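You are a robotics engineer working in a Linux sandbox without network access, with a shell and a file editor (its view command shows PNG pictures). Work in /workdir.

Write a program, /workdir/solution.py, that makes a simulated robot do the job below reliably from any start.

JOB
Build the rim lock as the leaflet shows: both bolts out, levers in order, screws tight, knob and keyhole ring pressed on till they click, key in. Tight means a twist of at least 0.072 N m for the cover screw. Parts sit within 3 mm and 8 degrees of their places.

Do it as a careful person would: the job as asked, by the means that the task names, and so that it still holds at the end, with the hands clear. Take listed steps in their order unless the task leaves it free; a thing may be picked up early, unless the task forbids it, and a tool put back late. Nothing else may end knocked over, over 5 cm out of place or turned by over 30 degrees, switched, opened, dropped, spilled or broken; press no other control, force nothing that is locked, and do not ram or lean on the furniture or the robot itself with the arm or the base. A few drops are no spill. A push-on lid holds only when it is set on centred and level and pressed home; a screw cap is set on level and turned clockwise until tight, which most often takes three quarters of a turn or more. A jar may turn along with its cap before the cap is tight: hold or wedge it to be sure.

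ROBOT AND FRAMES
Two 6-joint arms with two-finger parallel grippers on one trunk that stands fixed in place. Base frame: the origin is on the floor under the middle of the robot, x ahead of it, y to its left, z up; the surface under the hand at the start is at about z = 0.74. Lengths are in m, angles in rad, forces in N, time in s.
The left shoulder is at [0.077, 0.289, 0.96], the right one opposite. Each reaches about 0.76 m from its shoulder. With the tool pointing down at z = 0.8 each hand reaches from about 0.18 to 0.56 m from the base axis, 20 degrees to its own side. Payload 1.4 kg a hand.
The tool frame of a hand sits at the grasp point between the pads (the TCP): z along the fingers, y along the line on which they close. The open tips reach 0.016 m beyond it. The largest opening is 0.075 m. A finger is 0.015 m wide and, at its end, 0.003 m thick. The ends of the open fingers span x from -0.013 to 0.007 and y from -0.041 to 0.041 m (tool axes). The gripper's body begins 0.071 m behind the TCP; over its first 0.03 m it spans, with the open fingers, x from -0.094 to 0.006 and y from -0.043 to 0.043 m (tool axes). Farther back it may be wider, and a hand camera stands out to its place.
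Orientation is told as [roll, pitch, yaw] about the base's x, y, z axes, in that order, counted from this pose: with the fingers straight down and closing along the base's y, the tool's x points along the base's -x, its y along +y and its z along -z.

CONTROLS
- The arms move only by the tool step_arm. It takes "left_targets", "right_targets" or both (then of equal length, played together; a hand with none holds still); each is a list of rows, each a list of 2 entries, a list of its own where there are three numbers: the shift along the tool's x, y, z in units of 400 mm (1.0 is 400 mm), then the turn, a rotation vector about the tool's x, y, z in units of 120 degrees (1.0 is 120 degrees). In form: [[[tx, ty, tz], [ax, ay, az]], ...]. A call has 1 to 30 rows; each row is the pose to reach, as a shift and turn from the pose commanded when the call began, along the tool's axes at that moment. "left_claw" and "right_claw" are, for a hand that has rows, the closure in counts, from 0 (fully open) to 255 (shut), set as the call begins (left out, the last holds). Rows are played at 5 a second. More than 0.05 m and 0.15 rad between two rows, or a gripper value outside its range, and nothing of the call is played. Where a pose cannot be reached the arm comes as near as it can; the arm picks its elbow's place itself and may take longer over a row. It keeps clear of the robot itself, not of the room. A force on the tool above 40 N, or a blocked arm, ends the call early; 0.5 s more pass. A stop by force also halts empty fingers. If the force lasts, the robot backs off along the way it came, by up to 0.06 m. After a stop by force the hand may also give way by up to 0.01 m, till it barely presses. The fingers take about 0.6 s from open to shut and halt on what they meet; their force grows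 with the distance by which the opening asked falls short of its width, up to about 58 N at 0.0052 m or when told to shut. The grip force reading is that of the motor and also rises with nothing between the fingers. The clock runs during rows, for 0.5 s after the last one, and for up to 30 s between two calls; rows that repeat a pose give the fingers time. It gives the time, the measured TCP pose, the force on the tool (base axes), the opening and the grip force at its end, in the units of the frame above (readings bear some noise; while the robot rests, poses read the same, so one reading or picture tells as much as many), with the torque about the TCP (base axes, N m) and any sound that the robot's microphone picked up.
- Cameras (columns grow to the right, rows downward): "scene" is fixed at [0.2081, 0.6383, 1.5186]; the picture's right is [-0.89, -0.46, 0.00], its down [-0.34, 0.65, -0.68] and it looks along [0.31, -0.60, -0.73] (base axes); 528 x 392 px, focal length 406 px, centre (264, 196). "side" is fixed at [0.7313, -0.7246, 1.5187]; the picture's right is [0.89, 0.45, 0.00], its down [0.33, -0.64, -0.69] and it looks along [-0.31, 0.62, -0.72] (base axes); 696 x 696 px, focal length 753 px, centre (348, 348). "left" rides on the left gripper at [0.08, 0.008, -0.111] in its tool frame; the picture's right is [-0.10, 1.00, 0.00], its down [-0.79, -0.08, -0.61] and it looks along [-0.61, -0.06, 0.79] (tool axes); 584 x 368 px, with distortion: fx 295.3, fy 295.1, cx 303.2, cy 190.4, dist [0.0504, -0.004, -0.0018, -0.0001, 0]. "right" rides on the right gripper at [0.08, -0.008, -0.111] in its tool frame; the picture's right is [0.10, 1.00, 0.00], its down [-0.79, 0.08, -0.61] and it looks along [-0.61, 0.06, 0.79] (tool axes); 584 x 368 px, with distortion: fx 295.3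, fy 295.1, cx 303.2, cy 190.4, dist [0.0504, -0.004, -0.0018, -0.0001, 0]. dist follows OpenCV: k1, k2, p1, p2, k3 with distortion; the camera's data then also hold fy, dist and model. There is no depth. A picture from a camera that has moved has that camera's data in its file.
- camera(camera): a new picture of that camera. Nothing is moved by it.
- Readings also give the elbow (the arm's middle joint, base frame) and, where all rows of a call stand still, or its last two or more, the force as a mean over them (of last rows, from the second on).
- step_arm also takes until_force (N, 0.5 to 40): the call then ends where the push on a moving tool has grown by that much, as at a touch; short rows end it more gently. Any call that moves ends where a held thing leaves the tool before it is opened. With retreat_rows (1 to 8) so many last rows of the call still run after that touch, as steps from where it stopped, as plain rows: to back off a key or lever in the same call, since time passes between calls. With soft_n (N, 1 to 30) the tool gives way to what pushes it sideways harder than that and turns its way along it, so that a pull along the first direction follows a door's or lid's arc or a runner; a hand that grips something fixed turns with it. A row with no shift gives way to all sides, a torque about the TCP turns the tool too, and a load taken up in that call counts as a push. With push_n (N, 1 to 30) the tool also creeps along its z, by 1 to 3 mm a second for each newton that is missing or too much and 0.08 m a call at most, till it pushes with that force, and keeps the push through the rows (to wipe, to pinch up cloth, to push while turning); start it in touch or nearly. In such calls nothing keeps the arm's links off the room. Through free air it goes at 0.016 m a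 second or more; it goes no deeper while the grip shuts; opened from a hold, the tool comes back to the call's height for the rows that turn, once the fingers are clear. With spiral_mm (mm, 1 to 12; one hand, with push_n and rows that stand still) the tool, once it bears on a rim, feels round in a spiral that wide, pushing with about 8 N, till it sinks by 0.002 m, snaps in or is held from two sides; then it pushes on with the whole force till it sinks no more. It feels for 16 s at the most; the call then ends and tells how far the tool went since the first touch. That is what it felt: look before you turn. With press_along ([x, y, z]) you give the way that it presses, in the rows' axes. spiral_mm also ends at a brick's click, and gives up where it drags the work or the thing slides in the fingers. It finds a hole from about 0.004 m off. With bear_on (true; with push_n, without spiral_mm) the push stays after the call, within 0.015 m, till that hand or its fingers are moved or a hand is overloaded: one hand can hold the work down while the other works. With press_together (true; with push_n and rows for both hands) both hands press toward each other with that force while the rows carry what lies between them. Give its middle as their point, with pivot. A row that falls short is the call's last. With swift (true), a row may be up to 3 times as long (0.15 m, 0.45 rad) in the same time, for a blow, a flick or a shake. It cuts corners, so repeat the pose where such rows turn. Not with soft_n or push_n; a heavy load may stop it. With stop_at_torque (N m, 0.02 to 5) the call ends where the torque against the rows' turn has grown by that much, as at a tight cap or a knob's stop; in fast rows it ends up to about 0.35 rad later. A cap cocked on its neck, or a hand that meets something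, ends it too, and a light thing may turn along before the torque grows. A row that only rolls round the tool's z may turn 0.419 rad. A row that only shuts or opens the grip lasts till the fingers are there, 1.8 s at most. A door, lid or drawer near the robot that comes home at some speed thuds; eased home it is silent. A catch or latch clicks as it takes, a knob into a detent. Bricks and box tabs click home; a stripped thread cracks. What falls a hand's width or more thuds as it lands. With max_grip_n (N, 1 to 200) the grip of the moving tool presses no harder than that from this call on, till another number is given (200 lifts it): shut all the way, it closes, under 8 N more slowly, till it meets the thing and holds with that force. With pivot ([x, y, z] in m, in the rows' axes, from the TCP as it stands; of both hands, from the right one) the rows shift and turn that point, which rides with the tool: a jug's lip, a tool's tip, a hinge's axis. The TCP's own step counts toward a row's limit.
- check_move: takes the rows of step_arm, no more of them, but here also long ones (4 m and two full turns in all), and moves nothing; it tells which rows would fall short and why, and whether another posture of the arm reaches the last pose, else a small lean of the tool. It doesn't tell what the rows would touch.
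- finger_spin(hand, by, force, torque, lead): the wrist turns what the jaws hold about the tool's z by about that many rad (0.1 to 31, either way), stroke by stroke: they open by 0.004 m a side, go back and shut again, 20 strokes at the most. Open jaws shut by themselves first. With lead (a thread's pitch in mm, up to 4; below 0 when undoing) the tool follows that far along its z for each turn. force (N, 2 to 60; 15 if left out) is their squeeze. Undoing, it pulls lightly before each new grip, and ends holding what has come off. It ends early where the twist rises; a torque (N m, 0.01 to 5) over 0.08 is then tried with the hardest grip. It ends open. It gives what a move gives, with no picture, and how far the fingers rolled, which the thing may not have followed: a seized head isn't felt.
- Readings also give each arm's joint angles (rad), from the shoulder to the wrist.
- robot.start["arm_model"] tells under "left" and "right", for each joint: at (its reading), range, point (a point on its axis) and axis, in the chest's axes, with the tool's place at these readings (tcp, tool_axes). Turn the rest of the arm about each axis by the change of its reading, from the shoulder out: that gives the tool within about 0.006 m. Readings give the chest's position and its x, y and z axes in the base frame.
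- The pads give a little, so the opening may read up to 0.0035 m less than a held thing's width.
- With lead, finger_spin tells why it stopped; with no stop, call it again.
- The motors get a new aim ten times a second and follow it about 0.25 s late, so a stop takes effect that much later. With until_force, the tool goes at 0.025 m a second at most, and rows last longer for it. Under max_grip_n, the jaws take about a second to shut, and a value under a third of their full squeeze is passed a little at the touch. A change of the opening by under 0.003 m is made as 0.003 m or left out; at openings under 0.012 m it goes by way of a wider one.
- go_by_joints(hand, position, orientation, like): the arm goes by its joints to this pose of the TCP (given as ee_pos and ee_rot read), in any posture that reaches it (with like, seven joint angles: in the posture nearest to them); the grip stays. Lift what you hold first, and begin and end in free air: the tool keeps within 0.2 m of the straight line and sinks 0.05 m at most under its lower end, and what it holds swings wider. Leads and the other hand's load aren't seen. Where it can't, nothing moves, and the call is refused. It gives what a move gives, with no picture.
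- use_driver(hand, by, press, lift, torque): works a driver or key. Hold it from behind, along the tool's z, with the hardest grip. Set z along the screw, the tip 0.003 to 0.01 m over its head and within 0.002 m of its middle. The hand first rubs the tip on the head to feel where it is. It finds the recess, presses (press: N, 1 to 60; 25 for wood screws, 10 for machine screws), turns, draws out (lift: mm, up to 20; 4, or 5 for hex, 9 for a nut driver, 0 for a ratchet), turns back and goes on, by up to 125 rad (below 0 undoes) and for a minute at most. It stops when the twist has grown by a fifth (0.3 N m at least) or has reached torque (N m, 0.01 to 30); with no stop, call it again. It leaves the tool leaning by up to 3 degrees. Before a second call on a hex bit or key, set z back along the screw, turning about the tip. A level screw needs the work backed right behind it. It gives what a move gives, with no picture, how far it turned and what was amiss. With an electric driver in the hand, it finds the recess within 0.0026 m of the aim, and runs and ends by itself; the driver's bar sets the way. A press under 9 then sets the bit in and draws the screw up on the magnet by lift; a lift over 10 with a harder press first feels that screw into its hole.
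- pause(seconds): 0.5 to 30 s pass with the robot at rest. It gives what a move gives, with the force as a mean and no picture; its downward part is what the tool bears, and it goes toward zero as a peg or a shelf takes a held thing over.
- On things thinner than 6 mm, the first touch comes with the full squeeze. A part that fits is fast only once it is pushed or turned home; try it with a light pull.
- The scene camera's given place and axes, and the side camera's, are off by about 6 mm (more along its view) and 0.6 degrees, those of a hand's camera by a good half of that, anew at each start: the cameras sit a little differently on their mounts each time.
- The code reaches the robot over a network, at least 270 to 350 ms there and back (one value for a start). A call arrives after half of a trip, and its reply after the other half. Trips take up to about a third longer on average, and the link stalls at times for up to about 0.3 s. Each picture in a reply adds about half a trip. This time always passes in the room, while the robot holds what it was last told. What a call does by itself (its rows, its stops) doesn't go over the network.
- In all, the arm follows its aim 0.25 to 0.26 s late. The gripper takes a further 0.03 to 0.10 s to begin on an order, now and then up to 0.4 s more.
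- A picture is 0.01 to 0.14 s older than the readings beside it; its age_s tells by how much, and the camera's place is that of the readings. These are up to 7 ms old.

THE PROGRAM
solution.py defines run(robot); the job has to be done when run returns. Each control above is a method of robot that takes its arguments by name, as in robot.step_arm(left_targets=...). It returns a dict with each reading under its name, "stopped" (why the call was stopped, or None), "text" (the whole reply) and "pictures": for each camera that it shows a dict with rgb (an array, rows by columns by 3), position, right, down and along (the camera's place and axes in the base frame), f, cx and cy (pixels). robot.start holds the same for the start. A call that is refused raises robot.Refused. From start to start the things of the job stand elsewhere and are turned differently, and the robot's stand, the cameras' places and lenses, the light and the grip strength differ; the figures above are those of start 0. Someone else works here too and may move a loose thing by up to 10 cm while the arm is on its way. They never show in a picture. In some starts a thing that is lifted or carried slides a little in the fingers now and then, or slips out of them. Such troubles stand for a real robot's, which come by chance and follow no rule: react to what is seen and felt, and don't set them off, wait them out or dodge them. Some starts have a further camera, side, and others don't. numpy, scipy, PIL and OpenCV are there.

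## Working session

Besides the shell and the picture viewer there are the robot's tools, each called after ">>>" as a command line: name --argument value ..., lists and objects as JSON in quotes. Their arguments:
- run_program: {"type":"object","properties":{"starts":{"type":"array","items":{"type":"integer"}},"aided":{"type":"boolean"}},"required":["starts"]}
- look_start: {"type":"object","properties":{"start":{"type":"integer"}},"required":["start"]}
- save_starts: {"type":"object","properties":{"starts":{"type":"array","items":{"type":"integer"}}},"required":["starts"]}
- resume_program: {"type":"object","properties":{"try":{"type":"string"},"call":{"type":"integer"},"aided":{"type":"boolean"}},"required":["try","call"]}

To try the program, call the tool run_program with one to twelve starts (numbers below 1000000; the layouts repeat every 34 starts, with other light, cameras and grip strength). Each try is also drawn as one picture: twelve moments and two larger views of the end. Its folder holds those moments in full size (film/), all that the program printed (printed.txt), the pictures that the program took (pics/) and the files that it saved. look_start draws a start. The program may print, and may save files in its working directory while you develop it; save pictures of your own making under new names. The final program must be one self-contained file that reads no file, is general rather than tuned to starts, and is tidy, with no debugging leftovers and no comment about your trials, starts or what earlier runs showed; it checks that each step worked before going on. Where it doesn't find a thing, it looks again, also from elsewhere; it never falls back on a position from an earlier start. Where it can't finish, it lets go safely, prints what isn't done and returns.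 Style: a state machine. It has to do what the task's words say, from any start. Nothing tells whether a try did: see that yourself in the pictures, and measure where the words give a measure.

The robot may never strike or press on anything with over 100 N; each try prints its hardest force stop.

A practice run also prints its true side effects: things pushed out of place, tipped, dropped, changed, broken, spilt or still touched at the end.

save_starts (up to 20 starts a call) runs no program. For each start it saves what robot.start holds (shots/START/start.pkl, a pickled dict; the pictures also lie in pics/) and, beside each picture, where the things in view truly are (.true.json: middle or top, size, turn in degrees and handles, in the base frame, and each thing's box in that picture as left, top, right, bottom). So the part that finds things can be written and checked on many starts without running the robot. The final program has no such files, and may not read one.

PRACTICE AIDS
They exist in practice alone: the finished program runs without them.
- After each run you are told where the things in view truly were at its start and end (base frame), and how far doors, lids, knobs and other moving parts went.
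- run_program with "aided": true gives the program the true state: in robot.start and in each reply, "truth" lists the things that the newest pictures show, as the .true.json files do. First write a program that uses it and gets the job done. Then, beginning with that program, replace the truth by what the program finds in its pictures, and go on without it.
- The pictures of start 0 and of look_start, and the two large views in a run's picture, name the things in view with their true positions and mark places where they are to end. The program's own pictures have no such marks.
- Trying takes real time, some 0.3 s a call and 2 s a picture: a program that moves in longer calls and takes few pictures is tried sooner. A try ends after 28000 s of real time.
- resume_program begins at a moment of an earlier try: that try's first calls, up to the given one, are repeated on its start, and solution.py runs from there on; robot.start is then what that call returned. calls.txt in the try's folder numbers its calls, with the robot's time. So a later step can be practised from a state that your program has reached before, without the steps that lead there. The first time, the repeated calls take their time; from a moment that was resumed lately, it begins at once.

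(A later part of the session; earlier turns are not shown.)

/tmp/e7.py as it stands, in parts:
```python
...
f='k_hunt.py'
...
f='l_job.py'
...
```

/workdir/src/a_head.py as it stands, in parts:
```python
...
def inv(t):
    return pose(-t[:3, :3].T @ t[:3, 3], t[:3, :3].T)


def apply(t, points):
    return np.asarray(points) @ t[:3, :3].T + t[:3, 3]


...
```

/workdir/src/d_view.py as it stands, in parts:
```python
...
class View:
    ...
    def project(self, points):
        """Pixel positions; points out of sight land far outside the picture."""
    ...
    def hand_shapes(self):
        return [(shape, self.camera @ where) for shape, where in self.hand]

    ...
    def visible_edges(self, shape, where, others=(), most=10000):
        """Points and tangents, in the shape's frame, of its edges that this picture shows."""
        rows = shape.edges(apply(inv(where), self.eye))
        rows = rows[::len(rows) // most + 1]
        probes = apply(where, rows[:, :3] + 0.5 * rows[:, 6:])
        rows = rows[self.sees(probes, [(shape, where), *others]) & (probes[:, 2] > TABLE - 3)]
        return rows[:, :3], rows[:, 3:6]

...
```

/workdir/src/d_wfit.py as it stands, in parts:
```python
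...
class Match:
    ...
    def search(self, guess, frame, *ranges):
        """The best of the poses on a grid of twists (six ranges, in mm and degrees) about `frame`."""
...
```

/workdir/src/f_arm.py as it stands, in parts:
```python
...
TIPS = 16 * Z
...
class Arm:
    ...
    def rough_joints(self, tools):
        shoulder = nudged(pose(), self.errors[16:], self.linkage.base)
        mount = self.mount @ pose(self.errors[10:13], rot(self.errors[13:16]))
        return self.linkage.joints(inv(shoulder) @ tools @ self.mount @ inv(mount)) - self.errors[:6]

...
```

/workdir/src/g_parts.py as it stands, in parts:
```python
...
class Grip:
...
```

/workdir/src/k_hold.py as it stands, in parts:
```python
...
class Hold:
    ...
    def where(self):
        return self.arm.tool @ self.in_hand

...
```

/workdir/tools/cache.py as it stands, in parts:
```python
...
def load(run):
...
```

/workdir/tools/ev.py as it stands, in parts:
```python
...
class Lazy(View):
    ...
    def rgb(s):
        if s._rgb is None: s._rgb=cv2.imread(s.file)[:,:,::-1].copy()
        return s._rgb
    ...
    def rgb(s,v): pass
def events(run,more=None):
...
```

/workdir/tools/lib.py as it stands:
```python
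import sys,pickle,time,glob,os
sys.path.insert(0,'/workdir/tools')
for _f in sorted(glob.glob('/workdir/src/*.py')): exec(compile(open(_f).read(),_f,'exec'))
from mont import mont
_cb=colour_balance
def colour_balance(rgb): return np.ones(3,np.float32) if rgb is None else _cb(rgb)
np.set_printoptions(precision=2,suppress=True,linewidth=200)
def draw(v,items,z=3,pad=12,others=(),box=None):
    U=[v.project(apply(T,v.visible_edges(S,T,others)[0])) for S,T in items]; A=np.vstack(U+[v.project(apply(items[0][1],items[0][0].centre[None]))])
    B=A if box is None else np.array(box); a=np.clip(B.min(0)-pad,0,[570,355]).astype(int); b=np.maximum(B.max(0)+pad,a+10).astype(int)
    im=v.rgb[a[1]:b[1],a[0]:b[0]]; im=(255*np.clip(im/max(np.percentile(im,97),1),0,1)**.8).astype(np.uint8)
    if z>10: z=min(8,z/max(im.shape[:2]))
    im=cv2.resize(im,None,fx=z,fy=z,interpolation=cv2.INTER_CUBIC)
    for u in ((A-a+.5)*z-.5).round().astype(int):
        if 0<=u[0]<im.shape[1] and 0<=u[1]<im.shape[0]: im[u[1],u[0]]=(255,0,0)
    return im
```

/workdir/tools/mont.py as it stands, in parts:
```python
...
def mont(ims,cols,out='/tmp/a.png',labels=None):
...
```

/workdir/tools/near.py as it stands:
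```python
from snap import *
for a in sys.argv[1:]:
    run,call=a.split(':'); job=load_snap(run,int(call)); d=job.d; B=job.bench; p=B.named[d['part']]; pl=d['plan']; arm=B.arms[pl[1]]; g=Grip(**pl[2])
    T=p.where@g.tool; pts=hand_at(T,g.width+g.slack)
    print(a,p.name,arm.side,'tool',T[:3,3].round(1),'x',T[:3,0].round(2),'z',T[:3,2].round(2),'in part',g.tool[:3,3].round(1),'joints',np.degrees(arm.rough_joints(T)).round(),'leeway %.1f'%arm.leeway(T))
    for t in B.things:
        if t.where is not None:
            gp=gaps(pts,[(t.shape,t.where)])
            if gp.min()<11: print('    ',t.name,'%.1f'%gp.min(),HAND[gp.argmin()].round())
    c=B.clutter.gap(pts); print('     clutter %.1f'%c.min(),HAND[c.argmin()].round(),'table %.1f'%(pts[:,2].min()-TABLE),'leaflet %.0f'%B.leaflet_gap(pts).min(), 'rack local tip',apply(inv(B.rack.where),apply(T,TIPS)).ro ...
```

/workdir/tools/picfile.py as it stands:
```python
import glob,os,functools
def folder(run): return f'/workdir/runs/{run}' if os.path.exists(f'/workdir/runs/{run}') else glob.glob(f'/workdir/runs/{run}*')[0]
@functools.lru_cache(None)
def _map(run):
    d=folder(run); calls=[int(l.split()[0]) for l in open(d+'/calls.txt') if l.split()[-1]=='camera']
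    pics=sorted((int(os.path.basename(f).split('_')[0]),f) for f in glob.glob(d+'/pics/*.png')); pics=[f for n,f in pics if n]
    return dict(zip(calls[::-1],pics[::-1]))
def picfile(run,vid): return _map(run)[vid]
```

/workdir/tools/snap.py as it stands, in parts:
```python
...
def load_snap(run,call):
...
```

```bash
cd /workdir/tools && export OMP_NUM_THREADS=1; python3 near.py 044_start120:225 044_start125:370 044_start130:437 044_start130:607 044_start131:278 044_start120:262 044_start132:318 044_start132:411; cd ..; for a in 120:225:241 125:370:385 130:437:453 130:607:622 131:278:294; do IFS=: read r a b <<<$a; echo; awk -v a=$a -v b=$b '$1>=a && $1<=b' runs/044_start$r/log.txt | grep -v "==\|CONVIN\|CASE" | cut -c1-150; done
```

```text
044_start120:225 red lever right tool [534.9 -12.9 770.4] x [-0.08 -0.92 -0.38] z [ 0.03  0.38 -0.92] in part [38.9  0.  16.4] joints [ 31.  73. -66. -22.  20.  53.] leeway 6.1
     lever rack 5.9 [-5.  0. 16.]
     red lever 3.5 [-2. -0. 16.]
     clutter 24.0 [-29.  -7. -11.] table 13.4 leaflet 40 rack local tip [ 45.4 -57.9  15.6]
044_start125:370 white lever right tool [405.1 126.8 770.5] x [ 0.05 -0.92 -0.38] z [-0.02  0.38 -0.92] in part [38.9  0.  16.4] joints [ 50.  68. -57. -29.  14.  39.] leeway 11.0
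     lever rack 5.9 [-5.  0. 16.]
     white lever 3.5 [-2. -0. 16.]
     clutter 40.0 [-5.  0. 16.] table 13.5 leaflet 40 rack local tip [45.4 58.2 15.7]
044_start130:437 white lever right tool [491.1  91.6 769.7] x [-0.02 -0.79 -0.61] z [ 0.01  0.61 -0.79] in part [36.   0.  15.5] joints [ 39.  67. -51. -43.  28.  47.] leeway 13.8
     lever rack 7.5 [ 6.  0. 16.]
     white lever 3.5 [ 0. -0. 16.]
     clutter 26.0 [  6. -13. -26.] table 13.5 leaflet 40 rack local tip [46.1 58.  17. ]
044_start130:607 white lever right tool [484.9  95.7 770.9] x [ 0.02 -0.79 -0.61] z [-0.01  0.61 -0.79] in part [36.   0.  15.5] joints [ 40.  67. -52. -42.  29.  49.] leeway 13.5
     lever rack 5.8 [-2. -0. 16.]
     white lever 3.5 [ 0. -0. 16.]
     clutter 28.2 [  7. -18. -37.] table 14.7 leaflet 40 rack local tip [50.1 64.8 18.2]
044_start131:278 green lever left tool [631.7 228.4 770.9] x [-0.86  0.04 -0.5 ] z [ 0.5  -0.03 -0.87] in part [12.4  4.1 16.8] joints [ -6.  63. -44. -45.   2.   2.] leeway 17.1
     lever rack 8.5 [ 6.  0. 16.]
     green lever 1.5 [-2.  0. 16.]
     clutter 40.0 [-5.  0. 16.] table 14.2 leaflet 40 rack local tip [  12.1 -119.9   16.8]
044_start120:262 red lever right tool [531.1 -12.6 770.4] x [-0.06 -0.92 -0.38] z [ 0.03  0.38 -0.92] in part [38.9  0.  16.4] joints [ 31.  72. -64. -23.  20.  54.] leeway 7.3
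     lever rack 5.2 [-5. -3. 16.]
     red lever 3.5 [-2. -0. 16.]
     clutter 27.3 [-22. -10. -18.] table 13.4 leaflet 40 rack local tip [ 45.3 -54.   15.6]
044_start132:318 green lever left tool [614.8  59.5 770.2] x [-0.79  0.04 -0.61] z [ 0.61 -0.03 -0.79] in part [12.4  5.7 16.2] joints [-27.  65. -47. -56.  13.  19.] leeway 15.8
     lever rack 8.5 [ 6.  0. 16.]
     green lever 1.5 [ 3.  0. 16.]
     clutter 40.0 [-5.  0. 16.] table 14.0 leaflet 40 rack local tip [  12.5 -120.2   17.5]
044_start132:411 blue lever right tool [505.7  88.6 769.4] x [-0.04 -0.79 -0.61] z [ 0.03  0.61 -0.79] in part [36.   0.  15.5] joints [ 35.  72. -59. -37.  30.  47.] leeway 9.6
     lever rack 7.5 [ 6.  0. 16.]
     blue lever 3.5 [ 0. -0. 16.]
     clutter 40.0 [-5.  0. 16.] table 13.2 leaflet 40 rack local tip [45.9 -0.1 16.8]

 225  641.0    track v[222, 225] DEADBOLT score 0.73 moved [-0.3 -0.2 0.3][-0.7 -0.2 -0.3]
 225  641.0    plan right cost 1.9 width 28 at [533.9 -24.5 755.5] tilt 22° direct
 226  644.5     opening right 42.0 -> 42.1 tool went [0.4 -0.0 -0.8]
 229  661.3     travel right 16.8 s [-0.9 -2.4 -1.1][-0.0 0.3 -0.3]
 231  662.7    track v[231] LEVER score 0.61 moved [0.5 0.6 -0.6][-0.1 0.1 -0.5]
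 232  665.5     opening right 36.0 -> 36.0 tool went [0.7 0.4 2.8]
 233  668.5       ease  [-1.7 -1.7 -3.1][-0.4 0.3 0.0]
 235  670.0    track v[235] LEVER score 0.62 moved [-0.0 0.2 -0.8][-0.2 0.1 0.0]
 236  674.1       ease onward [2.3 1.3 3.0][0.3 -0.8 -0.1]
 237  677.5       ease onward [0.0 -0.5 -0.5][0.2 -0.2 0.1]
 238  680.9       ease onward [3.5 1.5 4.9][0.4 -0.8 0.1]
 239  684.3       ease onward [2.5 0.7 6.7][0.4 -0.7 -0.1]
 240  687.7       ease onward [1.7 -0.1 1.9][0.2 -0.4 -0.1]
 241  691.1       ease onward [3.2 1.2 7.1][0.5 -0.8 0.2]
 241  691.1 SETBACK pick red lever Setback('something is in the way of the right hand')

 370 1057.9    track v[367, 370] LEVER score 0.68 moved [-0.4 0.4 0.3][0.4 -1.8 0.0]
 370 1057.9    plan right cost 2.2 width 28 at [405.7 115.1 755.6] tilt 23° direct
 371 1061.0     opening right 42.0 -> 41.6 tool went [0.6 0.1 0.3]
 373 1075.2     travel right 14.2 s [1.7 -1.9 -0.9][-0.4 -0.0 -0.4]
 375 1076.7    track v[375] LEVER score 0.66 moved [-1.1 0.2 -0.2][-0.0 0.0 0.1]
 376 1079.3     opening right 36.0 -> 35.6 tool went [-0.3 0.3 -0.5]
 377 1082.3       ease  [0.5 0.2 2.0][-0.1 0.0 0.1]
 379 1083.8    track v[379] LEVER score 0.68 moved [0.1 -0.1 -0.4][-0.1 0.0 0.1]
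 380 1087.9       ease onward [2.9 2.9 4.7][0.5 -0.5 -0.1]
 381 1091.3       ease onward [1.5 2.8 3.6][0.3 -0.4 -0.0]
 382 1094.7       ease onward [2.9 3.4 6.8][0.6 -0.4 -0.2]
 383 1098.1       ease onward [3.8 3.6 8.0][0.6 -0.7 -0.1]
 384 1101.5       ease onward [2.1 2.5 3.1][0.4 -0.4 0.0]
 385 1104.9       ease onward [3.2 2.9 8.7][0.6 -0.6 -0.1]
 385 1104.9 SETBACK pick white lever Setback('something is in the way of the right hand')

 437 1218.2    track v[434, 437] LEVER score 0.71 moved [0.3 0.0 0.4][0.1 0.2 -0.2]
 437 1218.2    plan right cost 3.1 width 28 at [490.9 82.8 755.6] tilt 37° direct
 438 1221.5     opening right 42.0 -> 41.7 tool went [0.3 -0.0 0.4]
 441 1237.6     travel right 16.1 s [1.4 -0.2 4.6][0.4 -0.2 -0.4]
 443 1239.2    track v[443] LEVER score 0.70 moved [-0.3 0.6 -0.0][0.1 0.1 0.1]
 444 1242.1     opening right 36.0 -> 35.7 tool went [0.3 -0.0 -0.7]
 445 1245.2       ease  [-1.7 0.2 -1.7][-0.0 0.1 -0.0]
 447 1246.7    track v[447] LEVER score 0.74 moved [0.8 -0.5 0.2][0.1 0.1 -0.2]
 448 1250.9       ease onward [2.7 2.3 4.5][0.7 -0.3 0.1]
 449 1254.4       ease onward [1.3 2.5 2.6][0.5 -0.4 -0.0]
 450 1257.8       ease onward [2.3 2.6 6.9][0.6 -0.5 0.1]
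 451 1261.3       ease onward [3.9 2.9 8.5][0.8 -0.8 -0.1]
 452 1264.8       ease onward [3.6 3.5 9.8][1.0 -0.7 -0.1]
 453 1268.4       ease onward [3.7 4.2 11.9][1.0 -0.8 -0.0]
 453 1268.4 SETBACK pick white lever Setback('something is in the way of the right hand')

 607 1661.6    plan right cost 4.6 width 28 at [485.0 86.9 756.8] tilt 38° direct
 608 1669.0     travel left 7.4 s [2.4 -1.7 0.7][0.0 -0.0 -0.1]
 609 1671.0     opening right 42.0 -> 41.7 tool went [-0.3 0.5 -0.3]
 610 1678.1     travel right 7.1 s [2.5 -0.9 2.9][0.2 -0.1 -0.2]
 612 1679.8    track v[612] LEVER score 0.70 moved [0.4 0.2 -0.1][0.1 0.1 0.0]
 613 1682.6     opening right 36.0 -> 35.7 tool went [0.7 0.6 0.0]
 614 1685.7       ease  [-1.4 -0.1 1.9][-0.1 0.1 -0.2]
 616 1687.3    track v[616] LEVER score 0.75 moved [0.1 0.1 0.2][0.2 0.1 -0.0]
 617 1691.7       ease onward [1.4 1.3 4.5][0.4 -0.5 -0.0]
 618 1695.4       ease onward [3.3 2.5 6.5][0.5 -0.8 0.0]
 619 1698.9       ease onward [3.3 1.6 8.4][0.5 -0.7 -0.1]
 620 1702.4       ease onward [3.2 2.0 10.0][0.7 -0.7 0.0]
 621 1705.8       ease onward [3.9 2.6 11.2][0.8 -0.7 -0.0]
 622 1709.3       ease onward [1.5 2.0 3.7][0.5 -0.4 0.2]
 622 1709.3 SETBACK pick white lever Setback('something is in the way of the right hand')

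 278  785.8    track v[275, 278] LEVER score 0.67 moved [-0.8 0.5 0.3][-0.8 -0.7 1.3]
 278  785.8    plan left cost 8.0 width 43.8 at [636.6 243.0 755.6] tilt 30° relay to [305.6 -4.4 740.0]
 279  790.0     opening left 54.3 -> 54.8 tool went [0.3 0.1 0.2]
 281  798.9     travel left 8.9 s [-0.6 -2.0 0.7][-0.3 0.0 -0.1]
 283  800.4    track v[283] LEVER score 0.62 moved [-0.3 1.0 -0.7][0.0 0.2 0.8]
 284  803.2     opening left 48.3 -> 47.7 tool went [0.3 0.5 0.2]
 285  806.3       ease  [-0.3 -0.3 -1.4][-0.0 0.1 -0.2]
 287  807.8    track v[287] LEVER score 0.62 moved [0.1 -0.1 -1.1][0.0 0.2 0.2]
 288  812.1       ease onward [2.6 -0.3 2.0][-0.1 -0.5 -0.1]
 289  815.9       ease onward [2.4 -0.2 2.9][-0.1 -0.6 -0.0]
 290  819.4       ease onward [3.7 -0.6 4.8][-0.1 -0.6 -0.2]
 291  822.9       ease onward [4.5 -0.6 5.4][-0.2 -0.8 0.1]
 292  826.4       ease onward [5.7 -0.7 7.2][-0.0 -0.9 -0.1]
 293  829.8       ease onward [4.3 -0.2 7.7][-0.2 -0.7 0.0]
 293  829.8     landed in 6 [0.1 0.3 2.4][-0.1 -0.0 0.1] False
 294  832.3     opening left 0.0 -> 0.0 tool went [7.0 0.4 2.7]
 294  832.3 SETBACK pick green lever Setback('the fingers missed the green lever')
```

```bash
cd /workdir/tools && export OMP_NUM_THREADS=1; cat > fing.py <<'EOF'
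from ev import *
ims=[];labels=[]
for a in sys.argv[1:]:
    run,vid=a.split(':'); V,F=events(run); v=V[int(vid)]; f=[f for f in F if v.vid in [u.vid for u in f.views]][-1]
    U=[v.project(apply(f.found,v.visible_edges(f.shape,f.found,f.others)[0]))]
    hand=v.hand; sh=v.hand_shapes(); v.hand=[]
    U.append(np.vstack([v.project(apply(w,v.visible_edges(s,w,[])[0])) for s,w in sh[:2]]))
    c=v.project(apply(v.tool,TIPS)); a0=(c-(90,80)).astype(int); b=(c+(90,40)).astype(int)
    im=v.rgb[a0[1]:b[1],a0[0]:b[0]]; im=(255*np.clip(im/max(np.percentile(im,97),1),0,1)**.7).astype(np.uint8); z=780/max(im.shape[:2]); im=cv2.resize(im,None,fx=z,fy=z,interpolation=cv2.INTER_CUBIC)
    for A,col in zip(U,[(255,0,0),(0,255,0)]):
        for u in ((A-a0+.5)*z-.5).round().astype(int):
            if 0<=u[0]<im.shape[1] and 0<=u[1]<im.shape[0]: cv2.circle(im,tuple(map(int,u)),1,col,-1)
    ims.append(im); labels.append(a); print(a,'part in tool',apply(inv(v.tool)@f.found,(42,0,1.5)).round(1),'opening',round(v.opening,1))
mont(ims,2,labels=labels)
EOF
rm -f /tmp/a.png; python3 fing.py 044_start119:234 044_start120:235 044_start125:379 044_start130:447
```

```text
044_start119:234 part in tool [ 4.4 -0.8 33. ] opening 36.0
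044_start120:235 part in tool [ 2.4 -1.6 31.1] opening 36.0
044_start125:379 part in tool [ 6.4  0.5 34.8] opening 35.6
044_start130:447 part in tool [ 7.1 -2.4 30.7] opening 35.7
```

View /tmp/a.png

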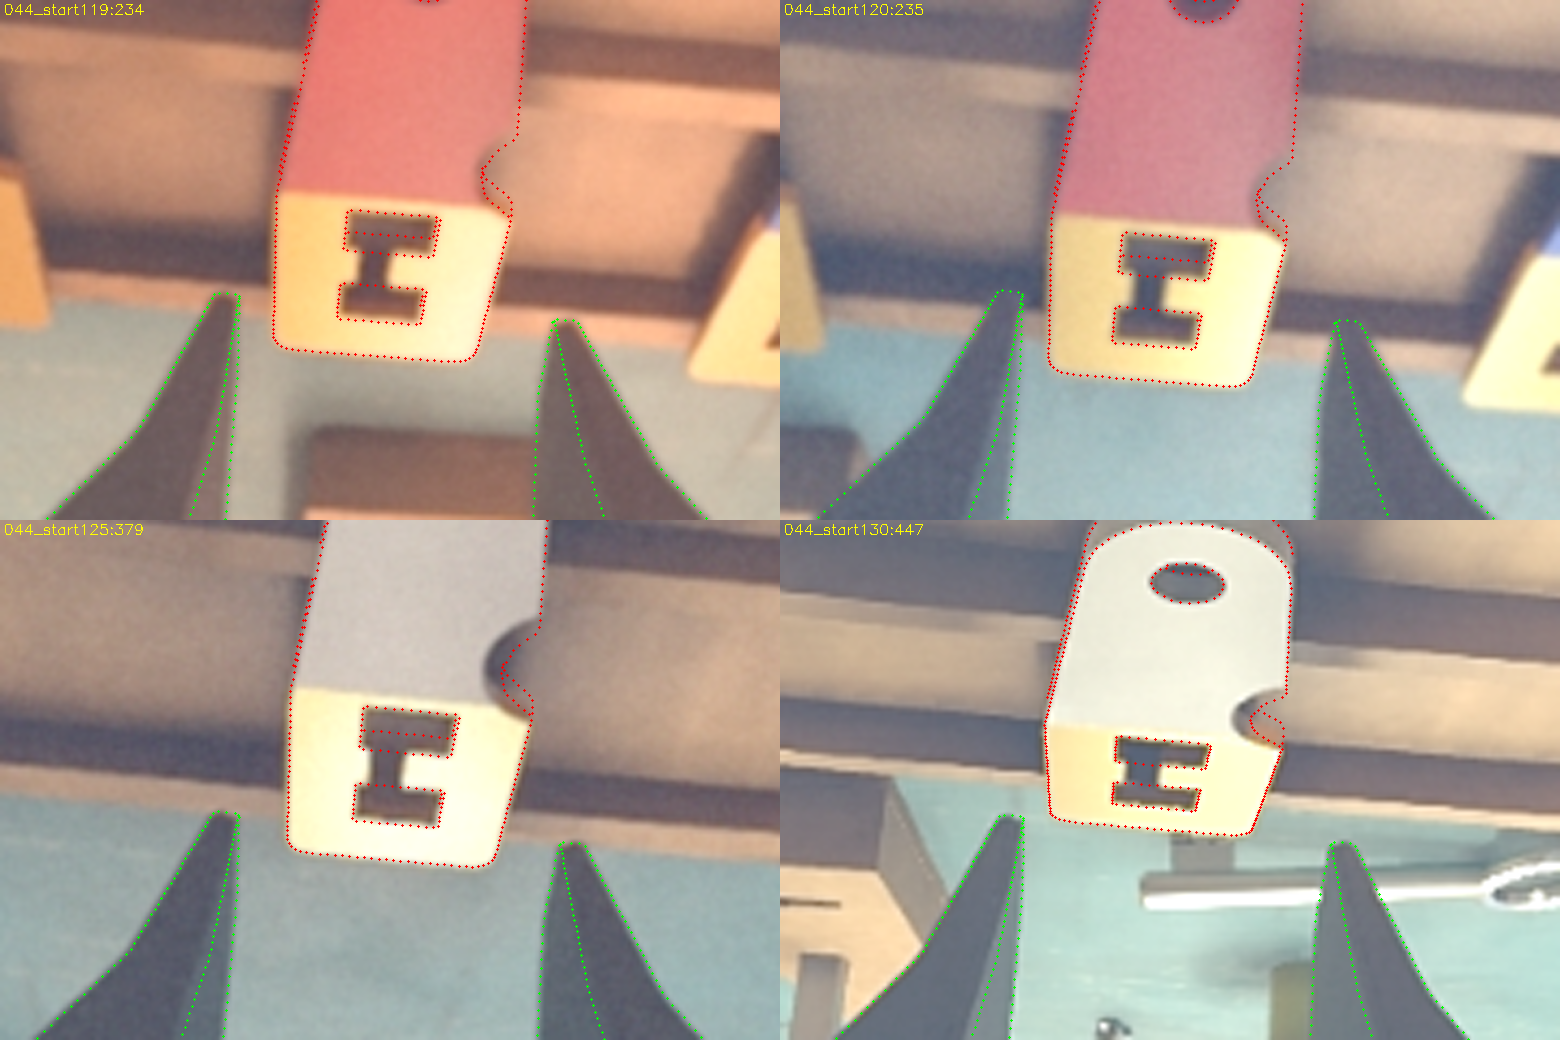

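```bash
cd /workdir/tools && export OMP_NUM_THREADS=1; cat > lands.py <<'EOF'
from snap import *
import re
pat=sys.argv[1]
for run in sys.argv[2:]:
    L=open(f'/workdir/runs/{run}/log.txt').read().split('\n')
    for i,l in enumerate(L):
        if '== pick' in l and re.search(pat,l):
            call=int(l.split()[0]); E=[]
            for m in L[i+1:]:
                if '==' in m or 'landed' in m: break
                if 'ease onward' in m: E.append(np.array(m.split('[')[1].rstrip(']').split(),float))
            if not E: continue
            d=pickle.load(open(f'/workdir/runs/{run}/snap/{call}.pkl','rb'))
            if 'plan' not in d: continue
            job=load_snap(run,call); B=job.bench; p=B.named[d['part']]; pl=d['plan']; arm=B.arms[pl[1]]; g=Grip(**pl[2]); T=p.where@g.tool
            off=np.zeros(3); A=[]
            for e in E: A.append(off+e); off=off-0.4*A[-1]
            y=T[:3,1]*np.sign(T[:2,1]@(T[:2,3]-arm.linkage.base[:2]))
            print(run[-3:],'%4d'%call,p.name[:6],arm.side[0],'w%.0f'%g.width,'J',np.degrees(arm.rough_joints(T)).round().astype(int),' '.join('(%.1f,%.1f)'%(a@y,a[2]) for a in A))
EOF
python3 lands.py lever 044_start{119,120,125,126,127,130,131,132}
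```

```text
119  225 red le r w28 J [ 40  66 -52 -31  15  51] (-0.9,2.6) (1.8,4.3) (2.9,3.8) (-1.1,-1.5) (-1.3,-1.1) (1.5,4.0)
119  260 red le l w28 J [-29  51 -23 -40 -17 -56] (0.7,0.1)
119  296 yellow r w28 J [ 61  55 -30 -27  -2  33] (-0.8,-1.5) (-0.3,-1.9) (-1.0,1.1) (-1.5,-0.9) (-0.5,1.8) (0.1,-0.2)
119  338 green  l w28 J [-26  66 -54 -23 -18 -60] (-0.2,0.4)
119  375 blue l r w28 J [ 48  66 -53 -21   3  45] (-2.0,-1.1) (-1.4,1.9) (-0.5,-0.0)
119  413 white  r w28 J [ 55  63 -46 -19  -2  39] (-1.3,-0.7) (-1.2,-2.1) (-0.1,1.8) (-0.3,-0.6)
120  225 red le r w28 J [ 31  73 -66 -22  20  53] (2.2,3.0) (-0.8,-1.7) (2.8,4.4) (0.8,4.4) (-0.3,-2.1) (1.2,3.9)
120  262 red le r w28 J [ 31  72 -64 -23  20  54] (1.4,0.7) (1.9,4.3) (1.5,3.7) (-0.8,-1.5) (1.3,4.0) (0.2,-2.7)
120  303 yellow r w28 J [ 50  54 -29 -27   2  35] (-1.4,-0.1) (0.6,-0.4)
120  340 green  r w44 J [ 30  69 -56 -40 -15 -31] (1.8,3.4) (0.3,0.6)
120  366 green  r w28 J [ -5  44  -4 -41   1  74] (0.1,3.3)
120  402 blue l r w28 J [ 38  70 -60 -17   7  47] (-0.5,-0.9) (-1.1,-1.2) (-0.9,-0.5)
120  440 white  r w28 J [ 45  64 -48 -18   2  41] (-1.0,-0.6) (-0.0,-1.4) (-0.6,1.3) (-0.3,-0.7)
125  224 red le l w28 J [-17  57 -34 -32 -21 -68] (-1.2,-0.8) (-0.7,0.4)
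125  260 yellow r w28 J [ 56  63 -47 -29   8  34] (1.0,2.8) (0.1,1.2) (-0.2,0.3)
125  298 green  l w28 J [-13  72 -63 -19 -29 -72] (-0.7,-0.2)
125  334 blue l l w28 J [-20  45 -12 -43 -21 -65] (-1.5,-0.5) (0.5,0.3)
125  370 white  r w28 J [ 50  68 -57 -29  14  39] (3.0,4.7) (0.4,1.7) (1.7,4.2) (1.9,3.7) (-0.6,-2.7) (0.8,4.0)
125  535 white  l w28 J [-23  35   6 -53 -20 -62] (-0.7,-0.4)
126  224 red le r w28 J [ 48  62 -46 -30  10  42] (-0.9,1.0) (-0.8,-0.4)
126  262 yellow r w28 J [ 68  54 -28 -28   0  22] (-1.3,-0.4) (-1.2,-0.1)
126  299 green  l w28 J [-31  61 -41 -20  -4 -61] (-0.6,-0.3)
126  334 blue l r w28 J [ 54  59 -40 -28   4  36] (-2.0,-0.6) (-1.8,0.4) (0.6,0.3)
126  371 white  r w28 J [ 62  59 -39 -23   0  29] (-1.0,0.0) (0.4,0.4)
127  226 red le l w28 J [-25  62 -43 -18  -2 -69] (-1.4,-0.7) (0.6,0.6)
127  264 yellow l w28 J [-36  32  14 -45  -3 -58] (-1.5,0.7) (-1.1,-0.1) (-0.5,1.0) (0.6,-1.3) (-0.1,-0.8)
127  306 green  l w28 J [-16  73 -66 -11 -24 -77] (-0.3,0.0)
127  345 blue l l w28 J [-28  50 -19 -30  -2 -66] (-1.3,0.0) (-0.7,0.6) (-0.7,0.8)
127  385 white  l w28 J [-31  40  -1 -38  -3 -62] (-1.2,0.5) (-0.8,0.2)
130  223 red le l w44 J [-24  71 -60 -37  11  23] (0.9,2.6) (1.2,5.0) (0.8,4.7) (1.0,4.0) (-0.1,1.1)
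130  252 red le r w28 J [ 45  46 -12 -43  -4 -30] (0.2,2.9)
130  289 yellow r w28 J [ 47  65 -51 -32  15  44] (1.4,2.1) (0.8,0.8) (0.2,2.1) (2.6,5.2) (1.1,-1.4) (-0.4,-0.7)
130  331 green  l w44 J [-23  72 -55 -57  15  19] (0.7,2.9) (1.0,3.5) (-0.5,1.0) (1.3,3.9) (0.2,3.8) (0.9,-0.4)
130  362 green  r w28 J [ 38  41  -2 -46  -6 -45] (0.8,2.9)
130  398 blue l l w28 J [-13  64 -46 -26 -37 -71] (-0.1,-0.2)
130  437 white  r w28 J [ 39  67 -51 -43  28  47] (2.7,4.5) (0.2,0.8) (1.1,4.8) (2.3,4.5) (1.0,4.0) (0.7,4.5)
130  607 white  r w28 J [ 40  67 -52 -42  29  49] (1.4,4.5) (2.8,4.7) (1.6,4.7) (0.9,4.4) (1.2,3.9) (-1.7,-5.2)
130  765 white  l w19 J [-18  49 -14 -52 -42 -59] (2.1,3.4) (1.9,0.5) (0.7,1.4) (-0.2,-1.1) (0.1,-0.2)
130  799 white  l w28 J [-26  54 -30 -26  -7 -54] (-0.7,-0.3)
130  823 white  r w28 J [ 41  44  -4 -40   7 -75] (1.0,4.5) (0.1,3.1) (1.1,2.3) (-0.2,1.8) (1.2,1.3)
131  206 red le l w28 J [  2  72 -64  -5   0  85] (0.1,-0.8) (1.3,1.3) (-0.5,-1.1) (-0.4,-0.6)
131  244 yellow l w28 J [  7  35  10 -40  -7  80] (-0.4,-0.6)
131  278 green  l w44 J [ -6  63 -44 -45   2   2] (0.2,2.0) (0.0,2.1) (0.3,3.2) (0.2,2.5) (0.1,3.3) (-0.3,2.5)
131  312 green  l w19 J [ -4  57 -33 -47   2  27] (0.8,1.8) (0.7,1.9) (0.1,0.4)
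131  338 green  l w28 J [-34  40   4 -36   5 -55] (0.2,2.9)
131  372 blue l l w28 J [  5  56 -30 -22  -7  82] (0.2,-0.1)
131  405 white  l w28 J [  6  44  -8 -32  -7  81] (-1.6,-0.2) (0.5,-0.4)
132  243 red le l w28 J [-16  68 -56 -24 -38 -74] (-0.7,-0.3)
132  279 yellow r w28 J [ 49  65 -50 -25  11  39] (0.9,1.0) (0.5,0.9) (0.4,0.2)
132  318 green  l w44 J [-27  65 -47 -56  13  19] (1.8,3.6) (-0.2,3.5) (3.3,4.2) (-0.4,3.5) (1.1,3.2) (-1.1,-2.4)
132  376 green  r w28 J [ 30  35  12 -51  -2 -29] (-0.2,4.1) (-1.0,2.3)
132  411 blue l r w28 J [ 35  72 -59 -37  30  47] (1.2,1.7) (1.9,1.4) (-0.8,1.1) (1.7,4.9) (2.5,4.1) (-1.3,-2.9)
132  452 white  r w28 J [ 43  71 -60 -25  17  44] (1.8,4.8) (2.6,-0.1) (-0.2,0.0)
```

```bash
cd /workdir; for a in 119:556:590 120:588:612 130:968:990 125:598:625; do IFS=: read r a b <<<$a; echo "--- $r"; awk -v a=$a -v b=$b '$1>=a && $1<=b' runs/044_start$r/log.txt | grep -v "travel\|opening\|CASE\|ease" | cut -c1-170; done
```

```text
--- 119
 557 1555.2 == fasten spring (real 3416 s, cpu 282 s)
 557 1555.2 == check spring (real 3416 s, cpu 282 s)
 566 1581.3    track v[563, 566] SPRING score 0.71 moved [1.1 0.1 3.4][3.2 -0.0 0.5]
 566 1581.3    CONVINCING spring score 0.71 agreement 0.57
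 566 1581.3 SETBACK check spring Setback('the spring is not seen in its place')
 566 1581.3 == recover spring (real 3437 s, cpu 282 s)
 569 1587.2 == find spring (real 3442 s, cpu 282 s)
 578 1605.9    suspects [444.0 -111.3] [602.0 -133.3] [728.0 -27.3] [780.0 -25.3] [712.0 -275.3] [696.0 -219.3] last [443.7 -113.0 764.9]
 578 1605.9    EXAMINE [444.0 -111.3 752.0]
 584 1617.6    CONVINCING spring score 0.60 agreement 0.33
 584 1617.6    fits 0.61 0.53 0.57 0.60 0.61 0.60 0.61 0.51 views [572, 575, 578, 581, 584] -> True ('[443.3 -112.7 763.1]', 'tumbled', 'up', array([-0.98,  0.21, -0.03])
 584 1617.6 == next_part spring (real 3472 s, cpu 288 s)
 584 1617.6 == choose cover (real 3472 s, cpu 288 s)
 584 1617.6    plan right cost 1.4 width 23.8 at [426.9 -397.9 758.8] tilt 16° direct
 584 1617.6 == pick cover (real 3473 s, cpu 288 s)
 589 1637.0    track v[589] COVER score 0.58 moved [0.9 -0.2 0.8][0.4 0.0 0.0]
--- 120
 588 1562.7      push -> [-2.8 -1.3 2.5]
 588 1562.7     FEEL spring True calls 2 [-2.8 -1.3 2.5][0.0 0.0 -0.1]
 591 1568.1 == fasten spring (real 3551 s, cpu 327 s)
 591 1568.1 == check spring (real 3551 s, cpu 327 s)
 599 1587.8    track v[596, 599] SPRING score 0.62 moved [-0.9 -0.3 4.2][1.5 -0.1 -0.4]
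 599 1587.8    CONVINCING spring score 0.62 agreement 0.59
 599 1587.8 SETBACK check spring Setback('the spring is not seen in its place')
 599 1587.8 == recover spring (real 3567 s, cpu 328 s)
 602 1593.5 == find spring (real 3571 s, cpu 328 s)
 611 1612.3    suspects [550.0 -172.6] [478.0 -58.6] [534.0 -64.6] [588.0 -70.6] [422.0 -52.6] [574.0 -50.6] last [547.0 -173.2 765.8]
 611 1612.3    EXAMINE [550.0 -172.6 752.0]
--- 130
 968 2688.5      tap [0.0 0.0] rim 9.4 swing 5.0 -> [1.1 -0.1 9.6]
 969 2695.3      tap [-0.2 -0.8] rim 9.6 swing 5.0 -> [-2.7 -2.1 2.6]
 970 2698.4      push -> [-2.0 -2.9 1.3]
 970 2698.4     FEEL spring True calls 6 [-2.0 -2.9 1.3][-0.0 0.3 -0.2]
 973 2703.9 == fasten spring (real 4743 s, cpu 409 s)
 973 2703.9 == check spring (real 4743 s, cpu 409 s)
 980 2718.4    track v[977, 980] SPRING score 0.88 moved [-0.4 -0.9 3.2][0.5 -0.0 1.2]
 980 2718.4    CONVINCING spring score 0.88 agreement 0.65
 980 2718.4 SETBACK check spring Setback('the spring is not seen in its place')
 980 2718.4 == recover spring (real 4753 s, cpu 409 s)
 983 2724.5 == find spring (real 4756 s, cpu 409 s)
--- 125
 599 1629.0     lined up in 4 [0.1 -0.3 -1.3]
 602 1634.7 == fasten latch (real 3419 s, cpu 304 s)
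 602 1634.7 == check latch (real 3419 s, cpu 304 s)
 609 1649.3    track v[606, 609] LATCH score 0.70 moved [-0.3 2.7 -0.4][-0.4 -0.6 -0.5]
 609 1649.3    CONVINCING latch score 0.70 agreement 0.93
 609 1649.3 SETBACK check latch Setback('the latch is not seen in its place')
 609 1649.3 == recover latch (real 3432 s, cpu 305 s)
 612 1655.0 == find latch (real 3436 s, cpu 305 s)
 621 1671.3    suspects [548.0 2.8] last [545.9 -28.0 759.8]
 621 1671.3    EXAMINE [548.0 2.8 752.0]
```

```bash
cd /workdir; export OMP_NUM_THREADS=1; grep -h "SPRING score\|FEEL spring" runs/044_start*/log.txt | grep "FEEL\|v\[[0-9]*, " | cut -c1-120;  awk '$1>=940 && $1<=1075' runs/044_start130/log.txt | grep -v "travel\|opening\|CASE\|ease" | cut -c1-150; rm -f /tmp/a.png; python3 tools/ev.py 044_start130 977:SPRING 980:SPRING size=500; cp /tmp/a.png /tmp/b1.png;  python3 tools/ev.py 044_start120 596:SPRING 599:SPRING size=500; cp /tmp/a.png /tmp/b2.png; python3 -c "
import cv2,numpy as np
a=[cv2.imread(f'/tmp/b{i}.png') for i in (1,2)]; w=max(x.shape[1] for x in a)
cv2.imwrite('/tmp/a.png',np.vstack([np.pad(x,((0,0),(0,w-x.shape[1]),(0,0))) for x in a]))"
```

```text
 554 1549.6     FEEL spring True calls 3 [0.2 2.2 3.2][0.1 -0.1 0.1]
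 566 1581.3    track v[563, 566] SPRING score 0.71 moved [1.1 0.1 3.4][3.2 -0.0 0.5]
 588 1562.7     FEEL spring True calls 2 [-2.8 -1.3 2.5][0.0 0.0 -0.1]
 599 1587.8    track v[596, 599] SPRING score 0.62 moved [-0.9 -0.3 4.2][1.5 -0.1 -0.4]
 731 1957.3     FEEL spring True calls 2 [-3.8 -1.9 1.7][-0.1 0.1 0.0]
 741 2004.2    track v[738, 741] SPRING score 0.40 moved [-0.7 -0.3 -0.1][0.2 0.0 0.2]
 537 1454.7     FEEL spring True calls 2 [-0.5 1.4 1.7][0.3 0.0 -0.1]
 548 1484.0    track v[545, 548] SPRING score 0.71 moved [-1.0 0.2 2.9][-1.1 0.0 1.0]
 970 2698.4     FEEL spring True calls 6 [-2.0 -2.9 1.3][-0.0 0.3 -0.2]
 980 2718.4    track v[977, 980] SPRING score 0.88 moved [-0.4 -0.9 3.2][0.5 -0.0 1.2]
1032 2863.6     FEEL spring False calls 5 [-0.9 1.0 5.9][0.3 0.4 0.2]
1041 2901.9     FEEL spring False calls 6 [0.4 -0.3 5.6][0.2 0.1 0.0]
1050 2940.4     FEEL spring False calls 6 [0.1 -1.0 5.4][0.3 0.1 0.1]
1059 2978.8     FEEL spring False calls 6 [1.7 3.1 5.8][0.1 0.3 -0.1]
1097 3067.0     FEEL spring True calls 3 [-0.5 -1.1 2.9][0.0 0.2 -0.2]
1107 3086.9    track v[1104, 1107] SPRING score 0.61 moved [-0.9 -0.1 1.7][0.8 -0.0 -0.5]
 542 1418.6     FEEL spring True calls 3 [0.6 0.0 2.3][0.2 -0.2 -0.1]
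 552 1439.1    track v[549, 552] SPRING score 0.60 moved [0.0 1.6 2.2][-0.3 -0.0 0.6]
 663 1920.9     FEEL spring True calls 2 [-1.6 -2.1 -0.4][0.2 -0.2 -0.1]
 673 1940.6    track v[670, 673] SPRING score 0.76 moved [-0.6 -0.3 0.9][1.4 0.1 2.5]
 941 2609.5    track v[941] SPRING score 0.59 moved [2.0 -2.6 -1.3][0.0 0.0 2.4]
 945 2616.9    track v[945] SPRING score 0.74 moved [-0.2 0.0 -0.3][-0.0 0.0 -1.1]
 951 2638.7     landed in 6 [-1.0 1.4 3.3][-0.2 0.4 -0.1] True
 955 2645.2    track v[955] SPRING score 0.37 moved [0.6 0.1 0.2][0.0 -0.3 0.6]
 958 2649.7    track v[958] SPRING score 0.30 moved [0.5 0.4 0.1][0.3 -0.7 0.2]
 958 2649.7 == fit spring (real 4679 s, cpu 408 s)
 961 2659.5    track v[961] SPRING score 0.64 moved [0.1 -0.1 -0.0][-0.8 -0.0 -0.7]
 964 2664.7    track v[964] SPRING score 0.79 moved [-0.5 -0.4 0.1][-1.0 0.2 1.1]
 965 2672.2      tap [0.0 0.0] rim 12.5 swing 2.0 -> [-2.0 -2.2 10.0]
 966 2675.2      push -> [-0.5 -0.9 9.7]
 967 2681.9      tap [0.0 0.0] rim 9.7 swing 3.5 -> [-0.7 -0.1 9.4]
 968 2688.5      tap [0.0 0.0] rim 9.4 swing 5.0 -> [1.1 -0.1 9.6]
 969 2695.3      tap [-0.2 -0.8] rim 9.6 swing 5.0 -> [-2.7 -2.1 2.6]
 970 2698.4      push -> [-2.0 -2.9 1.3]
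 970 2698.4     FEEL spring True calls 6 [-2.0 -2.9 1.3][-0.0 0.3 -0.2]
 973 2703.9 == fasten spring (real 4743 s, cpu 409 s)
 973 2703.9 == check spring (real 4743 s, cpu 409 s)
 980 2718.4    track v[977, 980] SPRING score 0.88 moved [-0.4 -0.9 3.2][0.5 -0.0 1.2]
 980 2718.4    CONVINCING spring score 0.88 agreement 0.65
 980 2718.4 SETBACK check spring Setback('the spring is not seen in its place')
 980 2718.4 == recover spring (real 4753 s, cpu 409 s)
 983 2724.5 == find spring (real 4756 s, cpu 409 s)
 992 2742.1    suspects [554.0 -65.6] [202.0 -347.6] last [552.8 -69.8 764.8]
 992 2742.1    EXAMINE [554.0 -65.6 752.0]
 999 2760.6    CONVINCING spring score 0.69 agreement 0.32
 999 2760.6    fits 0.61 0.64 0.69 0.56 0.61 0.61 0.60 0.62 views [986, 989, 992, 995, 999] -> True ('[551.6 -69.9 766.7]', 'tumbled', 'up', array([-0
 999 2760.6 == choose spring (real 4782 s, cpu 414 s)
 999 2760.6    plan right cost 1.9 width 12 at [551.6 -69.9 766.7] tilt 9° direct
 999 2760.6 == pick spring (real 4782 s, cpu 415 s)
1004 2781.0    track v[1004] SPRING score 0.80 moved [1.1 1.6 -0.5][2.3 -0.0 0.1]
1008 2788.4    track v[1008] SPRING score 0.85 moved [0.1 1.1 -0.4][2.9 -0.0 0.6]
1014 2810.7     landed in 6 [-0.9 -0.3 -2.9][-0.2 0.2 0.1] False
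1018 2817.9    track v[1018] SPRING score 0.25 moved [-0.2 0.2 -0.1][-0.0 -0.0 0.6]
1021 2822.6    track v[1021] SPRING score 0.61 moved [-0.2 0.0 -0.1][-1.0 -0.0 0.5]
1021 2822.6 == fit spring (real 4843 s, cpu 415 s)
1024 2827.7    track v[1024] SPRING score 0.75 moved [-0.1 0.1 -0.1][-0.9 0.0 0.9]
1027 2833.1    track v[1027] SPRING score 0.73 moved [-0.1 0.2 -0.1][-0.7 0.0 1.0]
1028 2840.5      tap [0.0 0.0] rim 12.5 swing 2.0 -> [-0.2 0.0 7.7]
1029 2843.6      push -> [1.0 1.0 6.4]
1030 2850.2      tap [-0.2 0.0] rim 6.4 swing 3.5 -> [0.4 0.1 6.6]
1031 2856.9      tap [0.0 0.0] rim 6.6 swing 5.0 -> [-0.9 1.8 6.6]
1032 2863.6      tap [-1.0 0.2] rim 6.6 swing 5.0 -> [-0.9 1.0 5.9]
1032 2863.6     FEEL spring False calls 5 [-0.9 1.0 5.9][0.3 0.4 0.2]
1035 2868.1    track v[1035] SPRING score 0.89 moved [-0.4 -0.1 0.1][0.2 -0.0 0.8]
1036 2875.7      tap [1.2 -0.5] rim 12.5 swing 2.0 -> [0.3 -1.0 9.8]
1037 2878.7      push -> [1.1 -0.2 6.0]
1038 2881.8      push -> [0.9 1.6 6.3]
1039 2888.6      tap [1.2 -0.5] rim 6.3 swing 3.5 -> [-0.1 1.3 5.5]
1040 2895.3      tap [0.2 1.8] rim 5.5 swing 5.0 -> [-0.1 1.8 5.7]
1041 2901.9      tap [-1.0 -1.8] rim 5.7 swing 5.0 -> [0.4 -0.3 5.6]
1041 2901.9     FEEL spring False calls 6 [0.4 -0.3 5.6][0.2 0.1 0.0]
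1044 2906.7    track v[1044] SPRING score 0.94 moved [-0.3 -0.3 0.0][-1.0 0.1 0.9]
1045 2914.3      tap [-2.5 0.8] rim 12.5 swing 2.0 -> [-3.7 0.0 9.4]
1046 2917.3      push -> [-1.4 -0.0 5.1]
1047 2920.4      push -> [1.7 -0.3 5.8]
1048 2927.1      tap [-2.5 0.8] rim 5.8 swing 3.5 -> [-1.2 0.7 5.5]
1049 2933.7      tap [2.2 0.8] rim 5.5 swing 5.0 -> [1.0 1.6 5.3]
1050 2940.4      tap [0.8 -2.5] rim 5.3 swing 5.0 -> [0.1 -1.0 5.4]
1050 2940.4     FEEL spring False calls 6 [0.1 -1.0 5.4][0.3 0.1 0.1]
1053 2945.0    track v[1053] SPRING score 0.98 moved [-0.3 -0.3 0.1][0.4 -0.0 0.8]
1054 2952.6      tap [-1.2 2.5] rim 12.5 swing 2.0 -> [-2.3 1.1 8.8]
1055 2955.7      push -> [-0.4 2.3 5.6]
1056 2958.8      push -> [0.8 3.3 5.4]
1057 2965.5      tap [-1.2 2.5] rim 5.4 swing 3.5 -> [-0.1 2.4 5.2]
1058 2972.2      tap [-2.8 -1.5] rim 5.2 swing 5.0 -> [-0.9 0.0 5.9]
1059 2978.8      tap [1.5 2.8] rim 5.9 swing 5.0 -> [1.7 3.1 5.8]
1059 2978.8     FEEL spring False calls 6 [1.7 3.1 5.8][0.1 0.3 -0.1]
1059 2978.8 SETBACK fit spring Setback('the spring would not go in')
1059 2978.8 == recover spring (real 5098 s, cpu 416 s)
1060 2980.9 == put_back spring (real 5105 s, cpu 416 s)
1060 2980.9 == set_down spring (real 5105 s, cpu 417 s)
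1063 2988.6    track v[1063] SPRING score 0.47 moved [0.1 -0.3 -0.0][-0.6 -0.6 0.6]
1069 3000.8    track v[1069] SPRING score 0.50 moved [0.7 -1.0 -0.1][0.0 0.0 1.8]
1069 3000.8 == choose spring (real 5126 s, cpu 417 s)
1069 3000.8    plan right cost 1.9 width 12 at [314.2 -197.6 745.9] tilt 15° direct
1069 3000.8 == pick spring (real 5127 s, cpu 417 s)
1073 3007.6    track v[1073] SPRING score 0.55 moved [-0.2 -0.3 -0.2][-0.0 -0.0 2.5]
```

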